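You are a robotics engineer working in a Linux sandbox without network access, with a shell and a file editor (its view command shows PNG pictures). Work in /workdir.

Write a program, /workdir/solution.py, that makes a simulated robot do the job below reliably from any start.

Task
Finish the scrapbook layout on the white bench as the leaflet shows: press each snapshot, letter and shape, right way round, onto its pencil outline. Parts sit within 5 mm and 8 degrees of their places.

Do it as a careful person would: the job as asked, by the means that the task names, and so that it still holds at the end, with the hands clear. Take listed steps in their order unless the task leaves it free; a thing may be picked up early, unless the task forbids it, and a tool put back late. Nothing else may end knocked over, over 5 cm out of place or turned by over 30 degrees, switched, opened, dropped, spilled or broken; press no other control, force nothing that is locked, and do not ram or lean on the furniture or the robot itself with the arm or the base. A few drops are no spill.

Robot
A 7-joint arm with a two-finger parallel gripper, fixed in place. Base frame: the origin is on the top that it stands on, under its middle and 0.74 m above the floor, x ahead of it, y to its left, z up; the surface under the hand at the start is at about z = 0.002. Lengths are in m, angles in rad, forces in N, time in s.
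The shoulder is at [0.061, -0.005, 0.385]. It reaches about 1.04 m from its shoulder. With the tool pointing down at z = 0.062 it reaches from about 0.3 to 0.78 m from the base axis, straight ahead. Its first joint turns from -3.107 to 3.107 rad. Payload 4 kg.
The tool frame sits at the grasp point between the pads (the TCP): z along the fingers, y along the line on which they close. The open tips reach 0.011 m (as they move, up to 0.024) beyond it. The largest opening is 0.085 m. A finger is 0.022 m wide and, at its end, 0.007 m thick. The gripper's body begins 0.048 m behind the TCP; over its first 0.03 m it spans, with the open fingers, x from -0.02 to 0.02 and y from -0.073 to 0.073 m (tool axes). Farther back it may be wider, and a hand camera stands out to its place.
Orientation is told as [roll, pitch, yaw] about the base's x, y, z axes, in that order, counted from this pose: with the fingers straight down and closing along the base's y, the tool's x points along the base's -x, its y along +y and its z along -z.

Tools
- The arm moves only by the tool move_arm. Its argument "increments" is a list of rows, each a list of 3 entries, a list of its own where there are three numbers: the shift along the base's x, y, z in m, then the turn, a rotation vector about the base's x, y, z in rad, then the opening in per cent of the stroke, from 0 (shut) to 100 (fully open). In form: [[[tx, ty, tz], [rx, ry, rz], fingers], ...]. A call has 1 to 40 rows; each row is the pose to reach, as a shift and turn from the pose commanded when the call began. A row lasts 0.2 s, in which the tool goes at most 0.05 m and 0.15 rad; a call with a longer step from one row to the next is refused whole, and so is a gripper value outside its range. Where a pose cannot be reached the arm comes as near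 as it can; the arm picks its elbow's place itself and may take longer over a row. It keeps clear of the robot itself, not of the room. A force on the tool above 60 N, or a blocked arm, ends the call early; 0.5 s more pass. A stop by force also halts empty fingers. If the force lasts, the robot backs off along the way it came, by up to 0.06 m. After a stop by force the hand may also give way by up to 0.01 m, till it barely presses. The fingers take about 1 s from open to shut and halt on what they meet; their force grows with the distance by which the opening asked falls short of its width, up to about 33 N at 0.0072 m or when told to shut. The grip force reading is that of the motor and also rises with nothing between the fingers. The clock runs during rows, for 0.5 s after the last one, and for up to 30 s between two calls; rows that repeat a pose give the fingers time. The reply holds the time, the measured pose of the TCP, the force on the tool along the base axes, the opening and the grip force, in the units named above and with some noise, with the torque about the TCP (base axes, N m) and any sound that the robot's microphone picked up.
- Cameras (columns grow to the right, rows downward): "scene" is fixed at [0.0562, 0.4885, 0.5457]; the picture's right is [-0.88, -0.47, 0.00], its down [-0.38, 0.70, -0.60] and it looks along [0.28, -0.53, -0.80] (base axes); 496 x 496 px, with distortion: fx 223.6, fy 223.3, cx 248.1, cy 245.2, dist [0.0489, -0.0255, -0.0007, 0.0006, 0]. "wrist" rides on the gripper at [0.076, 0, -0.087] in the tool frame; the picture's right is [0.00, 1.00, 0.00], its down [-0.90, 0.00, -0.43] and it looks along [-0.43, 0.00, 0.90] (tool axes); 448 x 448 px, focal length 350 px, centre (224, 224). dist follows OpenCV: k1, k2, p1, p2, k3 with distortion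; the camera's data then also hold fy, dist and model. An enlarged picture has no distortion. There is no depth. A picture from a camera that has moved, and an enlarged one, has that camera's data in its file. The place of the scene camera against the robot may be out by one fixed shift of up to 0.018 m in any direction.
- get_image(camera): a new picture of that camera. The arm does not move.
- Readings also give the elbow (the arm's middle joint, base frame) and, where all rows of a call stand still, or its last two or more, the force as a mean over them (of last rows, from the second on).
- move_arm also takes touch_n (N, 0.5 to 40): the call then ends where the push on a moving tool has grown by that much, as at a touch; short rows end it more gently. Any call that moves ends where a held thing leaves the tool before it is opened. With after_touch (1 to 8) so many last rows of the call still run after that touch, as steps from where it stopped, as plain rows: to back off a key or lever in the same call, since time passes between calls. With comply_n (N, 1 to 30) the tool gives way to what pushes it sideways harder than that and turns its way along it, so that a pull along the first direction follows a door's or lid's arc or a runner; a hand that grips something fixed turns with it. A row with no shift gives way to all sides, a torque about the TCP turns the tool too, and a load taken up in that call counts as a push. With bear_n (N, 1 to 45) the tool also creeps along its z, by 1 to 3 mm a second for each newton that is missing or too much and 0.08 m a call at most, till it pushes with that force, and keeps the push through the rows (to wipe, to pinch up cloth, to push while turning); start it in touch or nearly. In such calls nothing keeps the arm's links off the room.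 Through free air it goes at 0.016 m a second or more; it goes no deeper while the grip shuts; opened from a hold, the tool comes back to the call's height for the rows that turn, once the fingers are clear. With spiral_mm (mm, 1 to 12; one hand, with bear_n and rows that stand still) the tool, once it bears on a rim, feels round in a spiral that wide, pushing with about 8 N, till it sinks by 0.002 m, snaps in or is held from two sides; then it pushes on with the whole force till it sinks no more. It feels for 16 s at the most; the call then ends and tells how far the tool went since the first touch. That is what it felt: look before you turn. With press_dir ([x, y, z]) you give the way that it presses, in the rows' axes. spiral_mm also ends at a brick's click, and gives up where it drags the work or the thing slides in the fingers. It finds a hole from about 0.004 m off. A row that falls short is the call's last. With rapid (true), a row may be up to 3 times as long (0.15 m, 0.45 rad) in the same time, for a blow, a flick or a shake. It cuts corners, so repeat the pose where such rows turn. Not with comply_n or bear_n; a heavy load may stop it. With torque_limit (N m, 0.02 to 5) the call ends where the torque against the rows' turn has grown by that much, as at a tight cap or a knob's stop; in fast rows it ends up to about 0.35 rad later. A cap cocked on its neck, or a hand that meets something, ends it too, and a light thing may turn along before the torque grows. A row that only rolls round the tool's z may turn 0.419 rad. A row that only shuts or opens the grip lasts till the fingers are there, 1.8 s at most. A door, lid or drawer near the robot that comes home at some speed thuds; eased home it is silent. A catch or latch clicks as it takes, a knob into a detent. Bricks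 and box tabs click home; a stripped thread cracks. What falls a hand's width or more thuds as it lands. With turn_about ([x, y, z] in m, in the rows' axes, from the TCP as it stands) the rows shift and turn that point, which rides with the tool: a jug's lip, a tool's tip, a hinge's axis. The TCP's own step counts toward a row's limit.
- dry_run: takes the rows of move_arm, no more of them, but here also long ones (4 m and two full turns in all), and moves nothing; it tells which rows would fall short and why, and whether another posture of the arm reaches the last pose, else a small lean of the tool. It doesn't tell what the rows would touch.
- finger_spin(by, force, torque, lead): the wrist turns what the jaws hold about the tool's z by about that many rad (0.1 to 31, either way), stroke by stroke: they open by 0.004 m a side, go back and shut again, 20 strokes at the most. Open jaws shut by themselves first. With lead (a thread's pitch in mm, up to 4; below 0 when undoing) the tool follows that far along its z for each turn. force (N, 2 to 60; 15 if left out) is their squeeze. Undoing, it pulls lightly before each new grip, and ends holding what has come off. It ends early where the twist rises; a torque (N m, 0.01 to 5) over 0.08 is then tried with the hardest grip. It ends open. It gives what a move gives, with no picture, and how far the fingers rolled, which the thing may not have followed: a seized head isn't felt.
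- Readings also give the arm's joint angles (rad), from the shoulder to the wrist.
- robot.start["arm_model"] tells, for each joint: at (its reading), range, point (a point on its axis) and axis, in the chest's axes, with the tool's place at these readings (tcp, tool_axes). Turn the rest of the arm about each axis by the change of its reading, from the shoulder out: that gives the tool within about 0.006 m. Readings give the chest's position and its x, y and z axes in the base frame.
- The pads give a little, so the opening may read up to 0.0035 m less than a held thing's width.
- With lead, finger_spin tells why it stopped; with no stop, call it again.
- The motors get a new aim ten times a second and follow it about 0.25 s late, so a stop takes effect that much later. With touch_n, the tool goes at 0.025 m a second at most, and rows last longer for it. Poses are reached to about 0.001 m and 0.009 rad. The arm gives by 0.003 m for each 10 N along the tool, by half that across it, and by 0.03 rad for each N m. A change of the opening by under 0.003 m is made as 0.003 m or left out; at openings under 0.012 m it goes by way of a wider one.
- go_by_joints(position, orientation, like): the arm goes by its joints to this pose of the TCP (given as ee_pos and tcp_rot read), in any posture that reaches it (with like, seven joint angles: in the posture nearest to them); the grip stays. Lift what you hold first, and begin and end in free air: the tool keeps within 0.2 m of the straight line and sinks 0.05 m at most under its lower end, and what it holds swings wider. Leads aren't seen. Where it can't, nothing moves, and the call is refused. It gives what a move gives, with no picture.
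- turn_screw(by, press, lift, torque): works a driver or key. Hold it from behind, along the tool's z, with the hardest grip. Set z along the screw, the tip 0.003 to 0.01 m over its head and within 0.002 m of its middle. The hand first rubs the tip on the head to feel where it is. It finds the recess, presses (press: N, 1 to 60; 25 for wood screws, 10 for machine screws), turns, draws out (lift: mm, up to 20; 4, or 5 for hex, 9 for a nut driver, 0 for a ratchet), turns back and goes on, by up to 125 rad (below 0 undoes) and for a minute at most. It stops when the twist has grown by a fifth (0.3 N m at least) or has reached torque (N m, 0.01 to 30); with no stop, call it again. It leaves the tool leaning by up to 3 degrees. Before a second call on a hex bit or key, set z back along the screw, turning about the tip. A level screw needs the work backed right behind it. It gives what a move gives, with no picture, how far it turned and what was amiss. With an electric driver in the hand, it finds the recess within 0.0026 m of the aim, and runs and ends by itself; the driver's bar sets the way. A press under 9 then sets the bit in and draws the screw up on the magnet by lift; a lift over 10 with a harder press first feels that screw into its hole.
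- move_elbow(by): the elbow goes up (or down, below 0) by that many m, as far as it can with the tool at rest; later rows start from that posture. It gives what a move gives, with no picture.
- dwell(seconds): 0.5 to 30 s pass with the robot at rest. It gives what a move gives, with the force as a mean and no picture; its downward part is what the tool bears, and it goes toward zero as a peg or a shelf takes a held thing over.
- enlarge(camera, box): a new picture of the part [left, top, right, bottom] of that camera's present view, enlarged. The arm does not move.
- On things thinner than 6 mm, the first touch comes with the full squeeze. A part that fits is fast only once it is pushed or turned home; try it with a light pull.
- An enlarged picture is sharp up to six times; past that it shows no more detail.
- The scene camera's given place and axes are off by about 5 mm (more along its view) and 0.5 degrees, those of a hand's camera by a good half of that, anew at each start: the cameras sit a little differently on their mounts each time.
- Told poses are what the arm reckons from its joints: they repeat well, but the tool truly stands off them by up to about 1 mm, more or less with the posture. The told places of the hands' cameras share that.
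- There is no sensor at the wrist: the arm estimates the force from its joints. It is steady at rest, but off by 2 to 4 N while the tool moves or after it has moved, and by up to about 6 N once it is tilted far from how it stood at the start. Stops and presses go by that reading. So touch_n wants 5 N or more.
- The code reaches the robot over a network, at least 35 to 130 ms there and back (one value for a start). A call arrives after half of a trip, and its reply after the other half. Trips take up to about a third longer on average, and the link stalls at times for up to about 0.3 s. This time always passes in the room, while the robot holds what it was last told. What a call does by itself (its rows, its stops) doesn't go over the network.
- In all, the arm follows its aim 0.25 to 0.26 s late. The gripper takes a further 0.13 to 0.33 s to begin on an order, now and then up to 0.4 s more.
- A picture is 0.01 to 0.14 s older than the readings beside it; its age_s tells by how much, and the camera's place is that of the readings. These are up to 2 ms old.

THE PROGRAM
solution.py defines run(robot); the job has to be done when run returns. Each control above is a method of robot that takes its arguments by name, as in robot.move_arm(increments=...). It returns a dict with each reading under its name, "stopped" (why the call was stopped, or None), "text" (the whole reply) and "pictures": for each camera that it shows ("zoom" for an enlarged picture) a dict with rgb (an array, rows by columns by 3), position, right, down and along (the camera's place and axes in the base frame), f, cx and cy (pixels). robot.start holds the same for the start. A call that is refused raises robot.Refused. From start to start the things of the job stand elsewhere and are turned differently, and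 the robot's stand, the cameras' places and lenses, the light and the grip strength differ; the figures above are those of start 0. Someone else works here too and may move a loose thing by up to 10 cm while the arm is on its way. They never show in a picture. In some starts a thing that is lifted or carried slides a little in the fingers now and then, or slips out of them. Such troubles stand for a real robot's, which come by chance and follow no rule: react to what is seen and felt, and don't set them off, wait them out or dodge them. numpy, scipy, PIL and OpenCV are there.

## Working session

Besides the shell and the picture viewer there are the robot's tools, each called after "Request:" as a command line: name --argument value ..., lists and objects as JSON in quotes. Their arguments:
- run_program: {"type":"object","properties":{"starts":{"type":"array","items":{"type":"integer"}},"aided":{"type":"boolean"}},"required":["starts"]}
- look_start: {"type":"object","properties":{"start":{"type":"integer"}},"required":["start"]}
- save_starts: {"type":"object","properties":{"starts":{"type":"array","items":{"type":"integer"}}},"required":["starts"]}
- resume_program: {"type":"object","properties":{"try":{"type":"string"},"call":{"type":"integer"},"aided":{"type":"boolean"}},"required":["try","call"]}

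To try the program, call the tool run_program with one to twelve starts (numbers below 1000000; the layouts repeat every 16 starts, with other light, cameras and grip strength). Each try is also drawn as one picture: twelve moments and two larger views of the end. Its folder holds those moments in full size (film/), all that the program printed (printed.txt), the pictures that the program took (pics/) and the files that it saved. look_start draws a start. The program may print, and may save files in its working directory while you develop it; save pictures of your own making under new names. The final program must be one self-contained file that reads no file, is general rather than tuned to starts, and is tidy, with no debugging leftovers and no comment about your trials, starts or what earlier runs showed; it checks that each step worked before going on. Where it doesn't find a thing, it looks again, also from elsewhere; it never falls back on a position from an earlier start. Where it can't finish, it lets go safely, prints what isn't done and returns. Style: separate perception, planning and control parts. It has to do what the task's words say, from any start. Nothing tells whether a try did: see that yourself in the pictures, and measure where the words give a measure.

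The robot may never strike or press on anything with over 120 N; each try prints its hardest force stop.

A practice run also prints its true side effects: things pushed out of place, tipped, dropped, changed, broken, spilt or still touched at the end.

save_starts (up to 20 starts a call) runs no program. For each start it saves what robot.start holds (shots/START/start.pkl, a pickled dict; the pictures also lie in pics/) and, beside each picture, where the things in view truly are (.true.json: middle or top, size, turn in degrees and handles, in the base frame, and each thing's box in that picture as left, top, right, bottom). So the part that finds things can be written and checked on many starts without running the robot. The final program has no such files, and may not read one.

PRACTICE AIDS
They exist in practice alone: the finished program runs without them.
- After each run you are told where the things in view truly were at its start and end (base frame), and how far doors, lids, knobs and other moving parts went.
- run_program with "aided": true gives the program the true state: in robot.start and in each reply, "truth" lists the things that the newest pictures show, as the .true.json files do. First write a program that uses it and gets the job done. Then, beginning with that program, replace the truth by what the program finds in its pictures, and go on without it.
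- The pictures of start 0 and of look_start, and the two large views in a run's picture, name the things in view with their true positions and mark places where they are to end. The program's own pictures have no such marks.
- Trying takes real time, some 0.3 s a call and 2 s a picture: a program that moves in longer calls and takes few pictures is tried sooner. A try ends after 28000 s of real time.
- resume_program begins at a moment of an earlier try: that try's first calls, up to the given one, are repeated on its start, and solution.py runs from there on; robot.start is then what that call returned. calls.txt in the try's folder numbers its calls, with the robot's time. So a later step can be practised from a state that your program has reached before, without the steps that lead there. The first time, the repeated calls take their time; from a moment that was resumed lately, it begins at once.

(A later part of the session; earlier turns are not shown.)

```bash
cd /workdir && cat src/c_planning.py
```

```text
# ======================================================================================
# Planning
# ======================================================================================

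STROKE = 0.085                                  # the gripper's largest opening
FINGER_WIDTH, FINGER_THICKNESS = 22 * MM, 8 * MM
FINGER_GAP = 6 * MM                             # between an open finger and the part
TIP_DEPTH = 2 * MM                              # of the fingertips under the foot of a part that lies high
CARRY_HEIGHT = 26 * MM                          # of a carried part's foot, and of the fingertips, over the sheet
SWING_HEIGHT = 40 * MM                          # of the fingertips over the sheet, where the arm goes by its joints
CLOSE_LOOK = 0.055                              # how far the hand backs off from a part to see it
LEANS = (0.0, 0.1, 0.2, 0.3, 0.4, 0.5, 0.6, 0.7, 0.8, -0.1, -0.2, -0.3)

# In the tool frame: the camera, a line of sight clear of the fingers, the wrist's centre, and balls round the hand.
CAMERA, SIGHT, WRIST = np.array([0.076, 0, -0.087]), np.array([-0.32, 0, 0.947]), np.array([0, 0, -0.31])
HAND_BALLS = np.array([[0, side * 0.03, 0.01, 0.016] for side in (-1, 1)]
                      + [[0, side * 0.048, depth, 0.02] for side in (-1, 1) for depth in (-0.045, -0.075)]
                      + [[0.082, side * 0.033, -0.098, 0.022] for side in (-1, 0, 1)]
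                      + [[0, 0, depth, 0.048] for depth in (-0.11, -0.17, -0.24, -0.31)])

# A way to hold a part: the hand's yaw is the part's plus `twist`, and the fingertips are `tip` over its foot.
Hold = namedtuple("Hold", "grip twist lean tip")
# A way to move a part: the hold, and the whole turns that the hand adds on the way.
Plan = namedtuple("Plan", "hold extra_turn")


def lifted(hand, height):
    return hand + np.array([0, 0, height, 0, 0])


def on_hand(hands, points):
    """Points of the tool frame in the base frame; an array (hands..., points, 3)."""
    x, y, z, yaw, lean = np.moveaxis(np.asarray(hands)[..., None], -2, 0)
    a, b, c = (np.atleast_2d(points) * [-1, 1, -1]).T
    ahead, up = a * np.cos(lean) + c * np.sin(lean), c * np.cos(lean) - a * np.sin(lean)
    return np.stack([x + ahead * np.cos(yaw) - b * np.sin(yaw), y + ahead * np.sin(yaw) + b * np.cos(yaw), z + up], -1)


def hand_with(tool_point, point, yaw, lean):
    """The hand's pose that puts a point of the tool frame on a point of the base frame."""
    return np.append(point[:3] - on_hand(np.array([0, 0, 0, yaw, lean]), tool_point)[0], [yaw, lean])


def backed_off(hand, distance):
    return np.append(on_hand(hand, [0, 0, -distance])[0], hand[3:])


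def lowest_corner(opening, lean):
    """The fingertips' lowest point in the tool frame.  They swing forward on their links as they shut."""
    link, hinge = 0.0572, 0.006
    swing = np.sqrt(link ** 2 - (opening / 2 - hinge) ** 2) - np.sqrt(link ** 2 - (STROKE / 2 - hinge) ** 2)
    return np.array([-np.sign(lean) * FINGER_WIDTH / 2, 0, 0.0113 + swing])


def gripping(part, pose, hold):
    """The hand's pose that holds a part, with the middle of the pads' contact on the grip's centre."""
    yaw, lean, height = pose[3] + hold.twist, max(abs(hold.lean), 0.01), 3 * MM - hold.tip
    behind = height * np.tan(lean)              # how far the pad reaches from its lowest corner, at the part's height
    ahead = min(height / np.tan(lean), FINGER_WIDTH / np.cos(lean) - behind)
    corner = to_base(raised(pose, hold.tip - part.thickness), hold.grip.centre)
    corner[:2] += turned([np.sign(hold.lean) * (ahead - behind) / 2, 0], yaw)
    return hand_with(lowest_corner(hold.grip.width, hold.lean), corner, yaw, hold.lean)


def poking(point, yaw, lean):
    """The hand's pose whose shut fingertips just touch a point."""
    return hand_with(lowest_corner(0, lean), point, yaw, lean)


def aligned(hand, held, goal):
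    """The hand's pose that brings a held part over its goal, at the same height."""
    turn = wrapped(goal[3] - held[3])
    return np.concatenate([goal[:2] + turned(hand[:2] - held[:2], turn), hand[2:] + [0, turn, 0]])


def is_near(pose, goal, limits):
    """Whether a flat thing is within limits of a goal: sideways, in height (0.02 m from its middle), and in turn."""
    error = pose - goal
    height = abs(error[2]) + 0.02 * np.linalg.norm(error[4:])
    return np.less([np.linalg.norm(error[:2]), height, abs(wrapped(error[3]))], limits).all()


def outline_pose(sheet, part):
    """The pose of a part that lies on its outline."""
    return level_pose(to_base(raised(sheet, part.thickness), part.place), sheet[3])


def ending(pose, goal, plan):
    """The goal, with its yaw counted on from the part's present one as the plan turns it."""
    return level_pose(goal, pose[3] + wrapped(goal[3] - pose[3]) + plan.extra_turn)


def wrist_roll(hands, shoulder):
    """Roughly the angle of the arm's last joint."""
    x, y, _ = np.moveaxis(on_hand(hands, WRIST)[..., 0, :] - shoulder, -1, 0)
    return hands[..., 3] + np.pi - np.arctan2(y, x)


def slope_under(pose, grip):
    """The difference in height between the two places where the fingers meet a part."""
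    return grip.width * abs(axes_of(pose)[2, :2] @ turned([1, 0], grip.angle))


def finger_room(pose, grip, level, obstacles):
    """How far the open fingers stay from the obstacles (points x, y, top) that rise above a level."""
    along, across = abs(turned(to_local(pose, obstacles[obstacles[:, 2] > level]) - grip.centre, -grip.angle)).T
    half = (FINGER_GAP + FINGER_THICKNESS) / 2
    return np.maximum(abs(along - grip.width / 2 - half) - half, across - FINGER_WIDTH / 2).min(initial=1.0)


class Linkage:
    """The arm's joints, from the model that the robot gives of itself."""

    def __init__(self, start):
        model, chest = start["arm_model"], np.array(start["chest position"])
        self.at, self.limits = np.array(model["at"]), np.array(model["range"]).T
        self.points, self.axes = chest + model["point"], np.array(model["axis"])
        self.tcp, self.tool_axes = chest + model["tcp"], np.transpose(model["tool_axes"])
        self.shoulder = self.points[1]

    def tool(self, postures):
        """The TCP's places and the tool's rotations for rows of joint angles."""
        place, rotation = self.tcp, Rotation.from_matrix(self.tool_axes)
        for joint in reversed(range(len(self.at))):
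            turn = Rotation.from_rotvec((postures[:, joint, None] - self.at[joint]) * self.axes[joint])
            place, rotation = turn.apply(place - self.points[joint]) + self.points[joint], turn * rotation
        return place, rotation

    def posture(self, hand):
        """Joint angles for a hand pose, with the elbow high and the forearm little twisted."""
        wanted = Rotation.from_euler("ZY", [hand[3], hand[4] + np.pi])

        def residuals(angles):
            place, rotation = self.tool(angles[None])
            return np.concatenate([5 * (place[0] - hand[:3]), (rotation * wanted.inv()).as_rotvec()[0],
                                   0.02 * angles[[2, 4]]])

        roll = wrist_roll(hand, self.shoulder)
        lower, upper = self.limits[0] + 0.02, self.limits[1] - 0.02
        guess = np.clip([hand[3] + np.pi - roll, 0.7, 0, 2.0, 0, 0.45, roll], lower + 0.01, upper - 0.01)
        return least_squares(residuals, guess, bounds=(lower, upper), ftol=1e-4).x


class Bench:
    """What is known of the bench: the sheet, where each part was last seen, and the room for the hand."""

    def __init__(self, linkage):
        self.linkage, self.shoulder = linkage, linkage.shoulder
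        self.sheet = None
        self.poses = {}
        self.risers = []

    def goal(self, part):
        return outline_pose(self.sheet, part)

    def in_front_of_leaflet(self, point):
        u, v = to_local(self.sheet, point)
        return v < 0.215 or abs(u) > 0.4

    def floor(self, point):
        """The height of the bare sheet, mat or bench top at a point."""
        if self.sheet is None:
            return 0.0
        u, v = abs(to_local(self.sheet, point))
        return self.sheet[2] - (0 if max(u, v) < 0.1524 else MM if u < 0.41 and v < 0.165 else 4 * MM)

    def on_floor(self, part, pose):
        """The pose that a part would have here if it lay flat on the sheet, the mat or the bench."""
        return level_pose([*pose[:2], self.floor(pose) + part.thickness], pose[3])

    def lies_flat(self, part, pose):
        return is_near(pose, self.on_floor(part, pose), (MM, 3 * MM, 0.01))

    def note(self, part, pose):
        """Record a part's pose, unless no part can lie like that; whether it was recorded."""
        flat = self.on_floor(part, pose)
        if not -4 * MM < pose[2] - flat[2] < 25 * MM:
            return False
        self.poses[part] = flat if self.lies_flat(part, pose) else pose
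        return True

    def note_risers(self):
        """Parts that lie high at first rest on small blocks, which stay behind."""
        for part, pose in self.poses.items():
            if not self.lies_flat(part, pose):
                right, top = 0.55 * part.rim.max(axis=0) / MM
                block = border_points([box(-right, -top, right, top)], 3 * MM)[0]
                self.risers.append(to_base(raised(pose, -part.thickness), block))

    def obstacles(self, but):
        """Points (x, y, top) on everything on the bench but one part."""
        bracket = border_points([box(153, 125, 159, 159)], 3 * MM)[0]
        brackets = np.vstack([leg * [u, v] for leg in (bracket, bracket[:, ::-1]) for u in (-1, 1) for v in (-1, 1)])
        parts = [to_base(pose, border_points([part.rim, 0.6 * part.rim, 0.2 * part.rim], 3 * MM)[0])
                 for part, pose in self.poses.items() if part is not but]
        return np.vstack([to_base(raised(self.sheet, 5 * MM), brackets), *self.risers, *parts])

    def parts_on_outline(self, part):
        """The other parts that lie on a part's outline."""
        ring = (hull(part.rim, 0.5) / MM).astype(np.float32)

        def covers(other):
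            rim = to_local(self.goal(part), to_base(self.poses[other], hull(other.rim, 0.5))) / MM
            return cv2.intersectConvexConvex(ring, rim.astype(np.float32))[0] > 0
        return [other for other in self.poses if other is not part and covers(other)]

    def intrusion(self, centres):
        """By how much (m) the hand enters the things around the bench, with its balls at these centres."""
        x, y, z = np.moveaxis(centres, -1, 0)
        depths = [np.minimum.reduce([0.13 - x, y + 0.12, 0.24 - y, 0.10 - z])]          # the robot's stand
        if self.sheet is not None:
            (u, v), height = np.moveaxis(to_local(self.sheet, centres), -1, 0), z - self.sheet[2]
            leaflet = np.minimum.reduce([0.89 * (v - 0.16) - 0.45 * height, 0.28 - height, 0.32 - abs(u)])
            depths += [leaflet, v - 0.37, u - 0.53]                                     # and the two walls
        return np.maximum((depths + HAND_BALLS[:, 3]).max(axis=-1), 0).sum(axis=0)

    def strain(self, hands):
        """By how much (m) hand poses break the arm's limits or enter the things around; 0 if they are fine."""
        span = np.linalg.norm(on_hand(hands, WRIST)[..., 0, :] - self.shoulder, axis=-1)
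        breaches = [0.252 - span, span - 0.70, 0.1 * (abs(wrist_roll(hands, self.shoulder)) - 3.0)]
        return np.maximum(breaches, 0).sum(axis=0) + self.intrusion(on_hand(hands, HAND_BALLS[:, :3]))

    def effort(self, hands, now):
        """A cost for hand poses: breaches, a wound-up wrist, and the turn from the present pose."""
        wound = np.maximum(abs(wrist_roll(hands, self.shoulder)) - 1.8, 0)
        return 1000 * self.strain(hands) + 0.6 * wound ** 2 + 0.06 * abs(hands[..., 3] - now[3])

    def route(self, start, end):
        """Hand poses from one to another: a straight line, bowed outward or upward where it has to be."""
        share = np.linspace(0, 1, 31)[:, None]
        line = start + share * (end - start)
        outward = on_hand(line[len(line) // 2], WRIST)[0, :2] - self.shoulder[:2]
        bows = np.array([[*(out * outward / np.linalg.norm(outward)), up, 0, 0]
                         for out in 0.02 * np.arange(-6, 13) for up in (0, 0.02, 0.04, 0.08, 0.12, 0.2)])
        paths = line + np.sin(np.pi * share) * bows[:, None]
        costs = 1000 * self.strain(paths).mean(axis=1) + np.linalg.norm(bows * [1, 1, 3, 0, 0], axis=1)
        return paths[costs.argmin()]

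    def swing_strain(self, first, last):
        """The strain on a straight way in joint space: it is to keep clear, high, and near the straight line."""
        places, rotations = self.linkage.tool(np.linspace(first, last, 40))
        centres = places[:, None] + HAND_BALLS[:, :3] @ rotations.as_matrix().transpose(0, 2, 1)
        breaches = [self.floor(places[0]) + 0.8 * SWING_HEIGHT - (centres[..., 2] - HAND_BALLS[:, 3]).min(axis=1),
                    min(places[0, 2], places[-1, 2]) - 0.04 - places[:, 2],
                    np.linalg.norm(places - np.linspace(places[0], places[-1], 40), axis=1) - 0.17]
        return (np.maximum(breaches, 0).sum(axis=0) + self.intrusion(centres)).max()

    def swings(self, posture, start, end):
        """Postures that take the empty hand from one pose to another, by way of high places where need be."""
        last = self.linkage.posture(end)
        if self.swing_strain(posture, last) == 0:
            return [last]
        hub = np.array([0.4, 0.1, 0.3]) if self.sheet is None else raised(self.sheet, 0.2)[:3]
        stops = [self.linkage.posture(hand) for hand in (lifted(start, 0.07), np.append(hub, [start[3], 0]),
                                                         np.append(hub, [end[3], 0]), lifted(end, 0.07))]

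        def cost(way):
            legs = list(zip([posture] + way, way))
            return sum(1000 * self.swing_strain(*leg) + abs(leg[1] - leg[0]).max() + 0.3 for leg in legs)
        return min((list(by) + [last] for count in range(5) for by in itertools.combinations(stops, count)), key=cost)

    def viewpoint(self, point, distance, now, other_yaw=None, other_camera=None):
        """A hand pose that sees a point steeply from a distance; if asked, unlike in its yaw or its camera's place."""
        hands = np.array([hand_with(CAMERA + distance * SIGHT, point, yaw, lean)
                          for yaw in np.arange(-9, 3, 0.2) for lean in LEANS])
        costs = self.effort(hands, now) + 2 * (hands[:, 4] - 0.3) ** 2
        if other_yaw is not None:
            costs += 5 * np.maximum(2.2 - abs(wrapped(hands[:, 3] - other_yaw)), 0)
        if other_camera is not None:
            baselines = np.linalg.norm((on_hand(hands, CAMERA)[:, 0] - other_camera)[:, :2], axis=1)
            costs += 50 * np.maximum(0.17 - baselines, 0)
        return hands[costs.argmin()]

    def touch_pose(self, point, now):
        """A hand pose that touches a point with the shut fingertips, leaning as little as may be."""
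        hands = np.array([poking(point, yaw, lean) for yaw in now[3] + np.arange(-30, 31) / 5 for lean in LEANS])
        costs = self.effort(hands, now) + 1000 * self.strain(lifted(hands, 0.025))
        costs += np.maximum(hands[:, 4], -3 * hands[:, 4]) + 0.5 * abs(hands[:, 3] - now[3])
        return hands[costs.argmin()]

    def carrying(self, part, pose, hold):
        """The hand's pose that holds a part over a pose, at the height for carrying."""
        level = max(self.sheet[2] + CARRY_HEIGHT + part.thickness - min(hold.tip, 0), pose[2] + 0.012)
        return gripping(part, raised(pose, level - pose[2]), hold)

    def tip_and_room(self, part, grip, goal):
        """How low the fingertips can take a part, and the room that they then have there and at the goal."""
        pose, obstacles = self.poses[part], self.obstacles(but=part)
        foot = to_base(pose, grip.centre)[2] - part.thickness
        at_goal = finger_room(goal, grip, goal[2] - part.thickness + MM, obstacles)
        tips = np.linspace(-TIP_DEPTH - slope_under(pose, grip) / 2, MM, 5)
        tips = np.maximum(tips, self.floor(pose) + 0.4 * MM - foot)
        rooms = [min(finger_room(pose, grip, foot + tip - 0.3 * MM, obstacles), at_goal, 3 * MM) for tip in tips]
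        return tips[np.argmax(rooms)], max(rooms)

    def plans(self, part, goal, now, failed=()):
        """The ways to move a part to a goal that the arm can reach and the fingers have room for, best first."""
        pose, ranked = self.poses[part], []
        for grip in part.grips:
            tip, room = self.tip_and_room(part, grip, goal)
            drawback = grip.penalty + min(1.5 - room / (2 * MM), 6) + slope_under(pose, grip) / (8 * MM)
            twists = wrapped(pose[3] + grip.angle - np.pi / 2) - pose[3] + np.pi * np.arange(-3, 2)
            for twist, lean, extra_turn in itertools.product(twists, LEANS, (0, -TURN, TURN)):
                plan = Plan(Hold(grip, twist, lean, tip), extra_turn)
                hands = [hand for end in (pose, ending(pose, goal, plan))
                         for hand in (gripping(part, end, plan.hold), self.carrying(part, end, plan.hold))]
                hands = np.array(hands + [backed_off(hands[0], CLOSE_LOOK)])
                if self.strain(hands).max() < 2 * MM:
                    cost = drawback + max(lean, -3 * lean) + self.effort(hands, now).max()
                    cost += sum(0.2 + 0.5 * (hold.lean == lean) for hold in failed
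                                if hold.grip is grip and abs(hold.twist - twist) < 0.1)
                    ranked.append((cost + 0.2 * abs(extra_turn), plan))
        return [plan for _, plan in sorted(ranked, key=lambda entry: entry[0])]

    def whole_path(self, part, goal, plan):
        """The hand's way from taking a part to setting it down."""
        ends = self.poses[part], ending(self.poses[part], goal, plan)
        low = [gripping(part, end, plan.hold) for end in ends]
        return np.vstack([low[0], self.route(*[self.carrying(part, end, plan.hold) for end in ends]), low[1]])

    def free_spots(self, part):
        """Upright poses for a part on the mat beside the sheet, clear of everything, the nearest first."""
        obstacles = self.obstacles(but=part)
        spots = [level_pose(to_base(raised(self.sheet, part.thickness - MM), [side * u, v]), self.sheet[3])
                 for side in (-1, 1) for u in np.arange(0.20, 0.37, 0.02) for v in np.arange(-0.12, 0.11, 0.02)]
        room = [np.linalg.norm(obstacles[:, :2] - spot[:2], axis=1).min() - part.radius for spot in spots]
        ranked = sorted(zip(room, spots), key=lambda entry: np.linalg.norm((entry[1] - self.poses[part])[:2])
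                        - 30 * min(entry[0], 12 * MM))
        return [spot for space, spot in ranked if space > 0]
```

```bash
cd /workdir && cat src/d_control.py
```

```text
# ======================================================================================
# Control
# ======================================================================================

class Arm:
    """Moves the hand along paths and works the fingers.  `hand` is the pose that was last commanded."""

    ROW_TURN = 0.11
    ROWS_PER_CALL = 24          # so that no call turns by half a turn

    def __init__(self, robot):
        self.robot = robot
        self.reading = robot.start
        self.linkage = Linkage(robot.start)
        self.opening = STROKE
        self.hand, self.roll = self.measured()

    def measured(self):
        """The hand's pose, its yaw counted as the last joint is wound, and its stray roll."""
        roll, lean, yaw = self.reading["tcp_rot"]
        hand = np.array([*self.reading["ee_pos"], yaw, lean])
        hand[3] += TURN * np.round((self.posture[6] - wrist_roll(hand, self.linkage.shoulder)) / TURN)
        return hand, roll

    @property
    def posture(self):
        return np.array(self.reading["joint angles"])

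    @property
    def upward_force(self):
        return self.reading["ft_force"][2]

    @property
    def width(self):
        return self.reading["gripper_width"]

    @property
    def is_gripping(self):
        return self.reading["grasp_force"] > 0.7 and self.width > 0.015

    def _rows(self, hands):
        now = Rotation.from_euler("ZYX", [*self.hand[3:], self.roll])
        return [[(hand[:3] - self.hand[:3]).tolist(),
                 (Rotation.from_euler("ZY", hand[3:]) * now.inv()).as_rotvec().tolist(),
                 100 * self.opening / STROKE] for hand in hands]

    def _spaced(self, path, step):
        """Poses along a path from the present one, a row apart."""
        path = np.vstack([self.hand, path])
        legs = np.diff(path, axis=0)
        lengths = np.maximum(np.linalg.norm(legs[:, :3], axis=1) / step,
                             np.linalg.norm(legs[:, 3:], axis=1) / self.ROW_TURN)
        marks = np.append(0, np.cumsum(lengths + 1e-9))
        stops = np.linspace(0, marks[-1], int(np.ceil(marks[-1])) + 1)[1:]
        return np.column_stack([np.interp(stops, marks, column) for column in path.T])

    def _send(self, hands, **options):
        """Run one call; tell why it ended early, if it did."""
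        try:
            self.reading = self.robot.move_arm(increments=self._rows(hands), **options)
        except self.robot.Refused as refusal:
            raise Setback(f"a move was refused: {refusal}") from refusal
        measured, roll = self.measured()
        error = measured - hands[-1]
        error[3] = wrapped(error[3])
        trouble = self.reading["stopped"]
        if not trouble and (np.linalg.norm(error[:3]) > 6 * MM or abs(error[3:]).max() > 0.05):
            trouble = "the arm fell short of its pose"
        trust = 1.0 if trouble else 0.3
        self.hand, self.roll = hands[-1] + trust * error, trust * roll
        return trouble

    def follow(self, path, step=0.035, opening=None):
        """Move along a path of hand poses, and settle at its end."""
        self.opening = self.opening if opening is None else min(opening, STROKE)
        hands = self._spaced(path, step)
        hands = np.vstack([hands, hands[-1]])
        for chunk in np.array_split(hands, np.ceil(len(hands) / self.ROWS_PER_CALL)):
            trouble = self._send(chunk)
            if trouble:
                raise Setback(trouble)

    def swing(self, postures):
        """Go by the joints through postures, as far as the robot takes them."""
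        places, rotations = self.linkage.tool(np.array(postures))
        turns = (rotations * Rotation.from_euler("Y", np.pi)).as_euler("xyz")
        for posture, place, turn in zip(postures, places, turns):
            try:
                self.reading = self.robot.go_by_joints(position=place.tolist(), orientation=turn.tolist(),
                                                       like=posture.tolist())
            except self.robot.Refused:
                return
            self.hand, self.roll = self.measured()
            if self.reading["stopped"]:
                raise Setback(self.reading["stopped"])

    def feel_towards(self, hand, force):
        """Move slowly toward a pose; True if a touch of this force ended the move."""
        return bool(self._send(self._spaced([hand], 3 * MM), touch_n=force))

    def stay(self, rows=3):
        self._send(np.tile(self.hand, (rows, 1)))

    def set_fingers(self, opening):
        """Open or close the fingers, and wait until they stand still."""
        self.opening = float(np.clip(opening, 0, STROKE))
        for _ in range(3):
            self.stay()
            if abs(self.width - self.opening) < 2.5 * MM or (self.is_gripping and self.width > self.opening):
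                return

    def holds_firmly(self):
        """Wait until the force of the grip is steady; whether the fingers then hold something."""
        for _ in range(4):
            before = self.reading["grasp_force"]
            self.stay()
            if abs(self.reading["grasp_force"] - before) < 0.6 + 0.3 * before:
                break
        return self.is_gripping

    def can_follow(self, path):
        """Whether the arm reaches every pose of a path; nothing moves."""
        hands = self._spaced(path, 0.04)
        hands = hands[np.unique(np.linspace(0, len(hands) - 1, 40).round().astype(int))]
        try:
            return "every row is in reach" in self.robot.dry_run(increments=self._rows(hands))["text"]
        except self.robot.Refused:
            return False


class Cameras:
    """Takes pictures.  The hand camera's place is reckoned from the TCP, so that it agrees with the fingers."""

    def __init__(self, robot, arm):
        self.robot, self.arm = robot, arm
        picture = robot.start["pictures"]["wrist"]
        lever = camera_axes(picture).T @ (picture["position"] - np.array(robot.start["ee_pos"]))
        self.mount = np.append(lever, np.zeros(3))

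    def scene(self):
        picture = self.robot.get_image(camera="scene")["pictures"]["scene"]
        return View(picture, picture["position"])

    def hand(self):
        picture = self.robot.get_image(camera="wrist")["pictures"]["wrist"]
        return View(picture, self.arm.reading["ee_pos"], self.mount)

    def enlarged(self, view, point, radius):
        """A new, enlarged picture of a point in the hand camera's present view."""
        size = min(view.rgb.shape[:2])
        half = int(np.clip(radius / view.pixel_size(point), size / 12, size / 2))
        column, row = np.clip(view.project(point[:3]), half, size - half).astype(int).tolist()
        reply = self.robot.enlarge(camera="wrist", box=[column - half, row - half, column + half, row + half])
        return View(reply["pictures"]["zoom"], view.anchor, self.mount)
```

```bash
cd /workdir && cat src/e_job.py
```

```text
# ======================================================================================
# The job
# ======================================================================================

GOOD = (2.5 * MM, 3 * MM, np.radians(4))        # a part that is off by more than this is laid again
ALLOWED = (4 * MM, 3 * MM, np.radians(6.5))     # the task's limits, less the doubt of the measurement
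UNMOVED = (6 * MM, 3 * MM, np.radians(9))       # a part that is further than this from its last pose is looked for
ATTEMPTS = 8                                    # for each part
TOUCH_FORCE, PRESS_FORCE = 5.0, 8.0             # N
OVERVIEW = 0.38                                 # the camera's distance when it looks for things

# Points of the sheet's plane to look at: the mat on either side and the sheet, then all round.
STATIONS = [(-0.28, 0), (0.28, 0), (0, 0)] + list(itertools.product((-0.4, -0.2, 0, 0.2, 0.36), (-0.1, 0.1)))


class Job:
    def __init__(self, robot):
        self.arm = Arm(robot)
        self.cameras = Cameras(robot, self.arm)
        self.bench = Bench(self.arm.linkage)
        self.sheet_height = None
        self.pressed = set()
        self.failed_holds = []

    def run(self):
        """Work through the leaflet's steps, checking all that is laid after each."""
        self.retry("finding the sheet", self.find_sheet)
        self.retry("finding the parts", lambda: self.survey(PARTS))
        self.bench.note_risers()
        due = []
        for step in STEPS:
            due += step
            for _ in range(3):
                for part in self.unfinished(due):
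                    self.retry(f"laying the {part.name}", lambda: self.lay(part))
                self.retry("checking the sheet", lambda: self.review(due))
                if not self.unfinished(due):
                    break
            else:
                raise Setback("parts keep leaving their outlines")

    def retry(self, what, action):
        for _ in range(ATTEMPTS):
            try:
                return action()
            except Setback as setback:
                print(f"While {what}: {setback}")
                self.let_go()
        raise Setback(f"{what} failed")

    def is_on_outline(self, part, limits):
        pose = self.bench.poses.get(part)
        return pose is not None and is_near(pose, self.bench.goal(part), limits)

    def unfinished(self, parts):
        return [part for part in parts if part not in self.pressed or not self.is_on_outline(part, ALLOWED)]

    # ---------------------------------------------------------------- moving about

    def travel(self, hand, opening=None):
        """Take the empty hand to a pose.  Long ways go by the joints, which keeps the arm's posture sound."""
        arm = self.arm
        if (abs(hand - arm.hand) > [0.08, 0.08, 0.3, 0.3, 0.25]).any():
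            self.rise(SWING_HEIGHT)
            high = lifted(hand, self.shortfall(hand, SWING_HEIGHT))
            arm.swing(self.bench.swings(arm.posture, arm.hand, high))
        arm.follow(self.bench.route(arm.hand, hand), opening=opening)

    def look_at(self, point, distance, **unlike):
        self.travel(self.bench.viewpoint(point, distance, self.arm.hand, **unlike), STROKE)
        return self.cameras.hand()

    def shortfall(self, hand, height):
        """How far a hand has to rise for its fingertips to be at a height over the bench."""
        return max(0.0, self.bench.floor(hand) + height - on_hand(hand, lowest_corner(0, hand[4]))[0, 2])

    def rise(self, height=CARRY_HEIGHT):
        """Bring the fingertips straight up, to pass over everything on the bench."""
        shortfall = self.shortfall(self.arm.hand, height)
        if shortfall > MM:
            self.arm.follow([lifted(self.arm.hand, shortfall)], step=0.012)

    def lower_until_touch(self, depth, force=TOUCH_FORCE):
        """Feel the way straight down by at most `depth`; how far the hand went, or None without a touch."""
        start = self.arm.hand
        return start[2] - self.arm.hand[2] if self.arm.feel_towards(lifted(start, -depth), force) else None

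    def let_go(self):
        """Set down what the fingers still hold, and free the hand."""
        try:
            if self.arm.holds_firmly():
                tips = on_hand(self.arm.hand, lowest_corner(self.arm.width, self.arm.hand[4]))[0]
                self.lower_until_touch(tips[2] - self.bench.sheet[2] + 3 * MM)
                self.arm.set_fingers(self.arm.width + 2 * FINGER_GAP)
            self.rise()
        except Setback as setback:
            print(f"While freeing the hand: {setback}")

    def withdraw(self):
        """End with the empty hand high over the sheet."""
        self.let_go()
        if self.bench.sheet is not None:
            try:
                self.travel(self.bench.viewpoint(self.bench.sheet, OVERVIEW, self.arm.hand), STROKE)
            except Setback as setback:
                print(f"While withdrawing: {setback}")

    # ---------------------------------------------------------------- looking

    def find_sheet(self):
        """Find the sheet, feel its height, and calibrate the hand camera on it."""
        bench = self.bench
        bench.sheet = self.glimpse_sheet()
        views = [self.look_at(bench.sheet, OVERVIEW)]
        seen = measure_sheet(views[0], bench.sheet, 0.08)
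        if seen is None:
            raise Setback("the hand camera does not see the sheet")
        bench.sheet = seen
        views.append(self.look_at(seen, 0.21))
        yaw = self.arm.hand[3]
        views += [self.look_at(to_base(seen, [u, 0]), 0.23, other_yaw=yaw) for u in (-0.09, 0.09)]
        if self.sheet_height is None:
            self.sheet_height = self.feel_sheet()
        sheet, mount, discord = calibrate(views, seen, self.sheet_height, self.cameras.mount)
        if discord > 0.55:
            raise Setback("the pictures of the sheet disagree")
        bench.sheet, self.cameras.mount = sheet, mount

    def glimpse_sheet(self):
        """The sheet's rough pose, from the scene camera or else from the hand camera high over the bench."""
        if self.bench.sheet is None:
            score, pose = search(self.cameras.scene(), SHEET, np.array([0.3, 0, 0]), 0.55, 8 * MM, count=1)[0]
            if score > 0.6:
                return pose
        self.travel(lifted(self.arm.hand, max(0.0, 0.4 - self.arm.hand[2])))
        for bearing in (0.3, -0.2, 0.8):
            point = np.append(turned([0.34, 0], bearing), 0.0)
            pose = measure_sheet(self.look_at(point, 0.56), point, 0.25)
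            if pose is not None:
                return pose
        raise Setback("the sheet is not to be seen")

    def feel_sheet(self):
        """The sheet's height: that at which the fingertips meet it in two places."""
        heights = []
        for place in itertools.product((0.044, -0.044), (0.05, 0.02)):
            point = to_base(self.bench.sheet, place)
            touch = self.bench.touch_pose(point, self.arm.hand)
            self.travel(lifted(touch, 0.035), opening=0)
            self.arm.set_fingers(0)
            if self.lower_until_touch(0.06) is not None:
                heights.append(point[2] + self.arm.hand[2] - touch[2])
            self.arm.follow([lifted(touch, 0.035)], step=0.012)
            for pair in itertools.combinations(heights, 2):
                if np.ptp(pair) < 1.5 * MM:
                    return np.mean(pair)
        raise Setback("the fingertips do not meet the sheet")

    def survey(self, parts, hints=()):
        """Look for parts all over the bench, first at the points `hints`; those that were not found."""
        missing = list(parts)
        stations = [to_base(self.bench.sheet, station) for station in STATIONS]
        if hints:
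            stations.sort(key=lambda station: np.linalg.norm((station - hints[0][:3])[:2]))
        for point in [*hints, *stations]:
            if missing:
                found = self.find_near(missing, np.append(point[:2], self.bench.sheet[2] + 0.01))
                missing = [part for part in missing if part not in found]
        return missing

    def find_near(self, parts, point):
        """Measure those of the parts that lie round a point, from two sides; the ones that were found."""
        first = self.look_at(point, OVERVIEW)
        rough = {part: self.pick_out(first, part, point) for part in parts}
        rough = {part: glimpse for part, glimpse in rough.items() if glimpse is not None}
        if not rough:
            return []
        middle = np.mean([pose[:3] for _, pose in rough.values()], axis=0)
        second = self.look_at(middle, OVERVIEW, other_camera=first.position)
        found = []
        for part, (close, pose) in rough.items():
            again = self.magnify(second, part, level_pose(pose, pose[3]), 0.015, LOOSE)
            if again is not None and self.bench.note(part, triangulate(part, [(close, pose), again])):
                found.append(part)
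        return found

    def pick_out(self, view, part, point):
        """Search an overview for a part, and confirm it in an enlarged picture."""
        yaw = self.bench.poses.get(part, self.bench.sheet)[3]
        for score, rough in search(view, part, point, 0.19, min(part.radius / 15, 2.5 * MM)):
            if score > 0.5 and self.bench.in_front_of_leaflet(rough):
                glimpse = self.magnify(view, part, level_pose(rough, yaw), 8 * MM, LOOSE)
                if glimpse is not None:
                    return glimpse
        return None

    def magnify(self, view, part, guess, span, free):
        """An enlarged view of a part and its pose there, or None if it is not near the guess."""
        close = self.cameras.enlarged(view, guess, 1.4 * part.radius + span)
        pose = measure_part(close, part, guess, span, free)
        return None if pose is None else (close, pose)

    def locate(self, part, *hints):
        if self.survey([part], hints):
            self.bench.poses.pop(part, None)
            raise Setback(f"the {part.name} is not to be seen")

    def see(self, part):
        """Measure a part again from where the hand is.  False if the hand had to go and look for it."""
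        last = self.bench.poses[part]
        pose = measure_part(self.cameras.hand(), part, last, 0.012, SLIDING)
        if pose is None or not is_near(pose, last, UNMOVED):
            self.locate(part, last)
            return False
        self.bench.poses[part] = pose
        return True

    def review(self, parts):
        """Look at the whole sheet from above, and again from two sides at any part that does not seem right."""
        bench, doubtful = self.bench, list(parts)
        view = self.look_at(bench.sheet, OVERVIEW)
        sheet = measure_sheet(view, bench.sheet, 0.02)
        if sheet is not None and is_near(sheet, bench.sheet, (3 * MM, 8 * MM, 0.015)):
            doubtful = [part for part in parts if not self.seems_to_lie_at(view, part, outline_pose(sheet, part))]
        else:
            self.find_sheet()
        for part in self.survey(doubtful, [bench.sheet]):
            bench.poses.pop(part, None)

    def seems_to_lie_at(self, view, part, goal):
        glimpse = self.magnify(view, part, goal, 8 * MM, SLIDING)
        return glimpse is not None and is_near(glimpse[1], goal, ALLOWED)

    # ---------------------------------------------------------------- handling

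    def lay(self, part):
        """Bring a part onto its outline and press it there."""
        self.pressed.discard(part)
        if part not in self.bench.poses:
            self.locate(part)
        self.make_way(part)
        for limits in (GOOD, GOOD, ALLOWED):
            if not self.is_on_outline(part, limits):
                self.move(part, self.bench.goal(part))
            if self.is_on_outline(part, limits):
                self.press(part)
            if self.is_on_outline(part, limits):
                self.pressed.add(part)
                return
        raise Setback("it does not stay on its outline")

    def make_way(self, part):
        """Clear a part's outline, and bring the part where one hold reaches both it and the outline."""
        bench = self.bench
        if self.is_on_outline(part, (0.015, 1.0, TURN)) and not bench.lies_flat(part, bench.poses[part]):
            self.put_aside(part)
            self.survey(PARTS, [bench.goal(part)])
        for other in bench.parts_on_outline(part):
            self.put_aside(other)
        if not self.is_on_outline(part, GOOD) and not bench.plans(part, bench.goal(part), self.arm.hand):
            self.put_aside(part)

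    def put_aside(self, part):
        """Set a part down upright on a free spot of the mat."""
        self.pressed.discard(part)
        for spot in self.bench.free_spots(part)[:20]:
            if self.bench.plans(part, spot, self.arm.hand):
                return self.move(part, spot)
        raise Setback(f"there is no way to put the {part.name} aside")

    def move(self, part, goal):
        """Take a part, set it down at a goal, and look where it lies."""
        plan = self.approach(part, goal)
        source = self.bench.poses[part]
        try:
            self.grasp(part, plan.hold)
            self.carry(part, plan.hold, ending(source, goal, plan))
        except Setback as setback:
            self.failed_holds.append(plan.hold)
            hints = [self.arm.hand, source]
            if self.arm.holds_firmly():
                self.carry(part, plan.hold, source)
                hints.reverse()
            self.rise()
            self.survey(PARTS if isinstance(setback, Obstacle) else [part], hints)
            raise
        self.step_back(part)

    def approach(self, part, goal):
        """Bring the open hand close over a part, in a hold that can be kept up to the goal; that plan."""
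        bench = self.bench
        for _ in range(ATTEMPTS):
            expected = bench.poses[part]
            plans = bench.plans(part, goal, self.arm.hand, self.failed_holds)
            if not plans:
                raise Setback(f"the {part.name} lies where no hold reaches both it and its place")
            plan = plans[0]
            look = backed_off(gripping(part, expected, plan.hold), CLOSE_LOOK)
            opening = plan.hold.grip.width + 2 * FINGER_GAP
            self.failed_holds.append(plan.hold)
            self.travel(look, opening)
            if not self.see(part):
                if not is_near(bench.poses[part], expected, UNMOVED):
                    self.failed_holds.pop()
                    continue
                self.travel(look, opening)
            path = bench.whole_path(part, goal, plan)
            if bench.strain(path).max() < 4 * MM and self.arm.can_follow(path):
                self.failed_holds.pop()
                return plan
        raise Setback(f"no hold on the {part.name} can be reached")

    def grasp(self, part, hold):
        hand = gripping(part, self.bench.poses[part], hold)
        self.arm.follow([lifted(hand, 0.015 - min(hold.tip, 0))], step=0.02)
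        if self.arm.feel_towards(hand, TOUCH_FORCE + 2) and self.arm.hand[2] > hand[2] + 2 * MM:
            raise Obstacle("the fingers met something beside it")
        for squeeze in (part.squeeze, part.squeeze + 3.5 * MM):
            self.arm.set_fingers(hold.grip.width - squeeze)
            if self.arm.holds_firmly():
                return
        self.arm.set_fingers(hold.grip.width + 2 * FINGER_GAP)
        raise Setback("the fingers closed on nothing")

    def carry(self, part, hold, goal):
        """Carry the held part low over to a goal, line it up by sight, and set it down by touch."""
        arm, bench = self.arm, self.bench
        source = bench.poses[part]
        up, over = (bench.carrying(part, end, hold) for end in (source, goal))
        self.move_holding([lifted(arm.hand, max(0.0, up[2] - arm.hand[2]))], 0.01)
        self.move_holding(bench.route(arm.hand, over), 0.025)
        drop = over[2] - gripping(part, goal, hold)[2]
        held = measure_part(self.cameras.hand(), squashed(part, hold.grip, arm.width), raised(goal, drop), 0.015, SLIDING)
        if held is not None:
            over = aligned(arm.hand, held, goal)
        tips_under_foot = max(0.0, bench.floor(goal) - (goal[2] - part.thickness + hold.tip))
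        self.set_down(lifted(over, tips_under_foot - drop), 3 * MM + part.radius * np.linalg.norm(source[4:]))
        arm.set_fingers(hold.grip.width + 2 * FINGER_GAP)
        bench.poses[part] = goal

    def move_holding(self, path, step):
        self.arm.follow(path, step)
        if not (self.arm.is_gripping or self.arm.holds_firmly()):
            raise Setback("it slipped out of the fingers")

    def set_down(self, down, leeway):
        """Lower the hand until the part or the fingertips touch, which is to be at most `leeway` over a pose."""
        arm = self.arm
        arm.follow([lifted(down, max(0.018, arm.hand[2] - down[2] - 0.008)), lifted(down, leeway + 6 * MM)], step=0.01)
        for force in (TOUCH_FORCE, TOUCH_FORCE + 3):
            self.lower_until_touch(arm.hand[2] - down[2] + 3 * MM, force)
            if arm.hand[2] < down[2] + leeway:
                return
        raise Obstacle("something lies under it")

    def step_back(self, part):
        """Lift the hand off a part and look at it."""
        look = backed_off(self.arm.hand, CLOSE_LOOK)
        self.arm.follow([lifted(self.arm.hand, 0.015)], step=0.01)
        self.arm.follow([look], step=0.02, opening=part.grips[0].width + 2 * FINGER_GAP)
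        self.see(part)

    def press(self, part):
        """Press the middle of a part down with the shut fingertips."""
        arm = self.arm
        touch = self.bench.touch_pose(self.bench.poses[part], arm.hand)
        self.travel(lifted(touch, 0.025), opening=0)
        arm.follow([lifted(touch, 0.008)], step=0.01)
        arm.set_fingers(0)
        idle = arm.upward_force
        self.lower_until_touch(0.012)
        for _ in range(5):
            arm.follow([lifted(arm.hand, -1.5 * MM)])
            if arm.upward_force - idle > PRESS_FORCE:
                arm.stay()
                if arm.hand[2] > touch[2] + 3 * MM:
                    self.locate(part, touch)
                else:
                    self.step_back(part)
                return
        raise Setback("the fingertips do not bear on it")


def run(robot):
    job = Job(robot)
    try:
        job.run()
    except Setback as setback:
        print(f"Giving up: {setback}")
    job.withdraw()
    left = job.unfinished(PARTS)
    print("Not done: " + ", ".join(part.name for part in left) if left else "All parts are pressed onto their outlines.")
```

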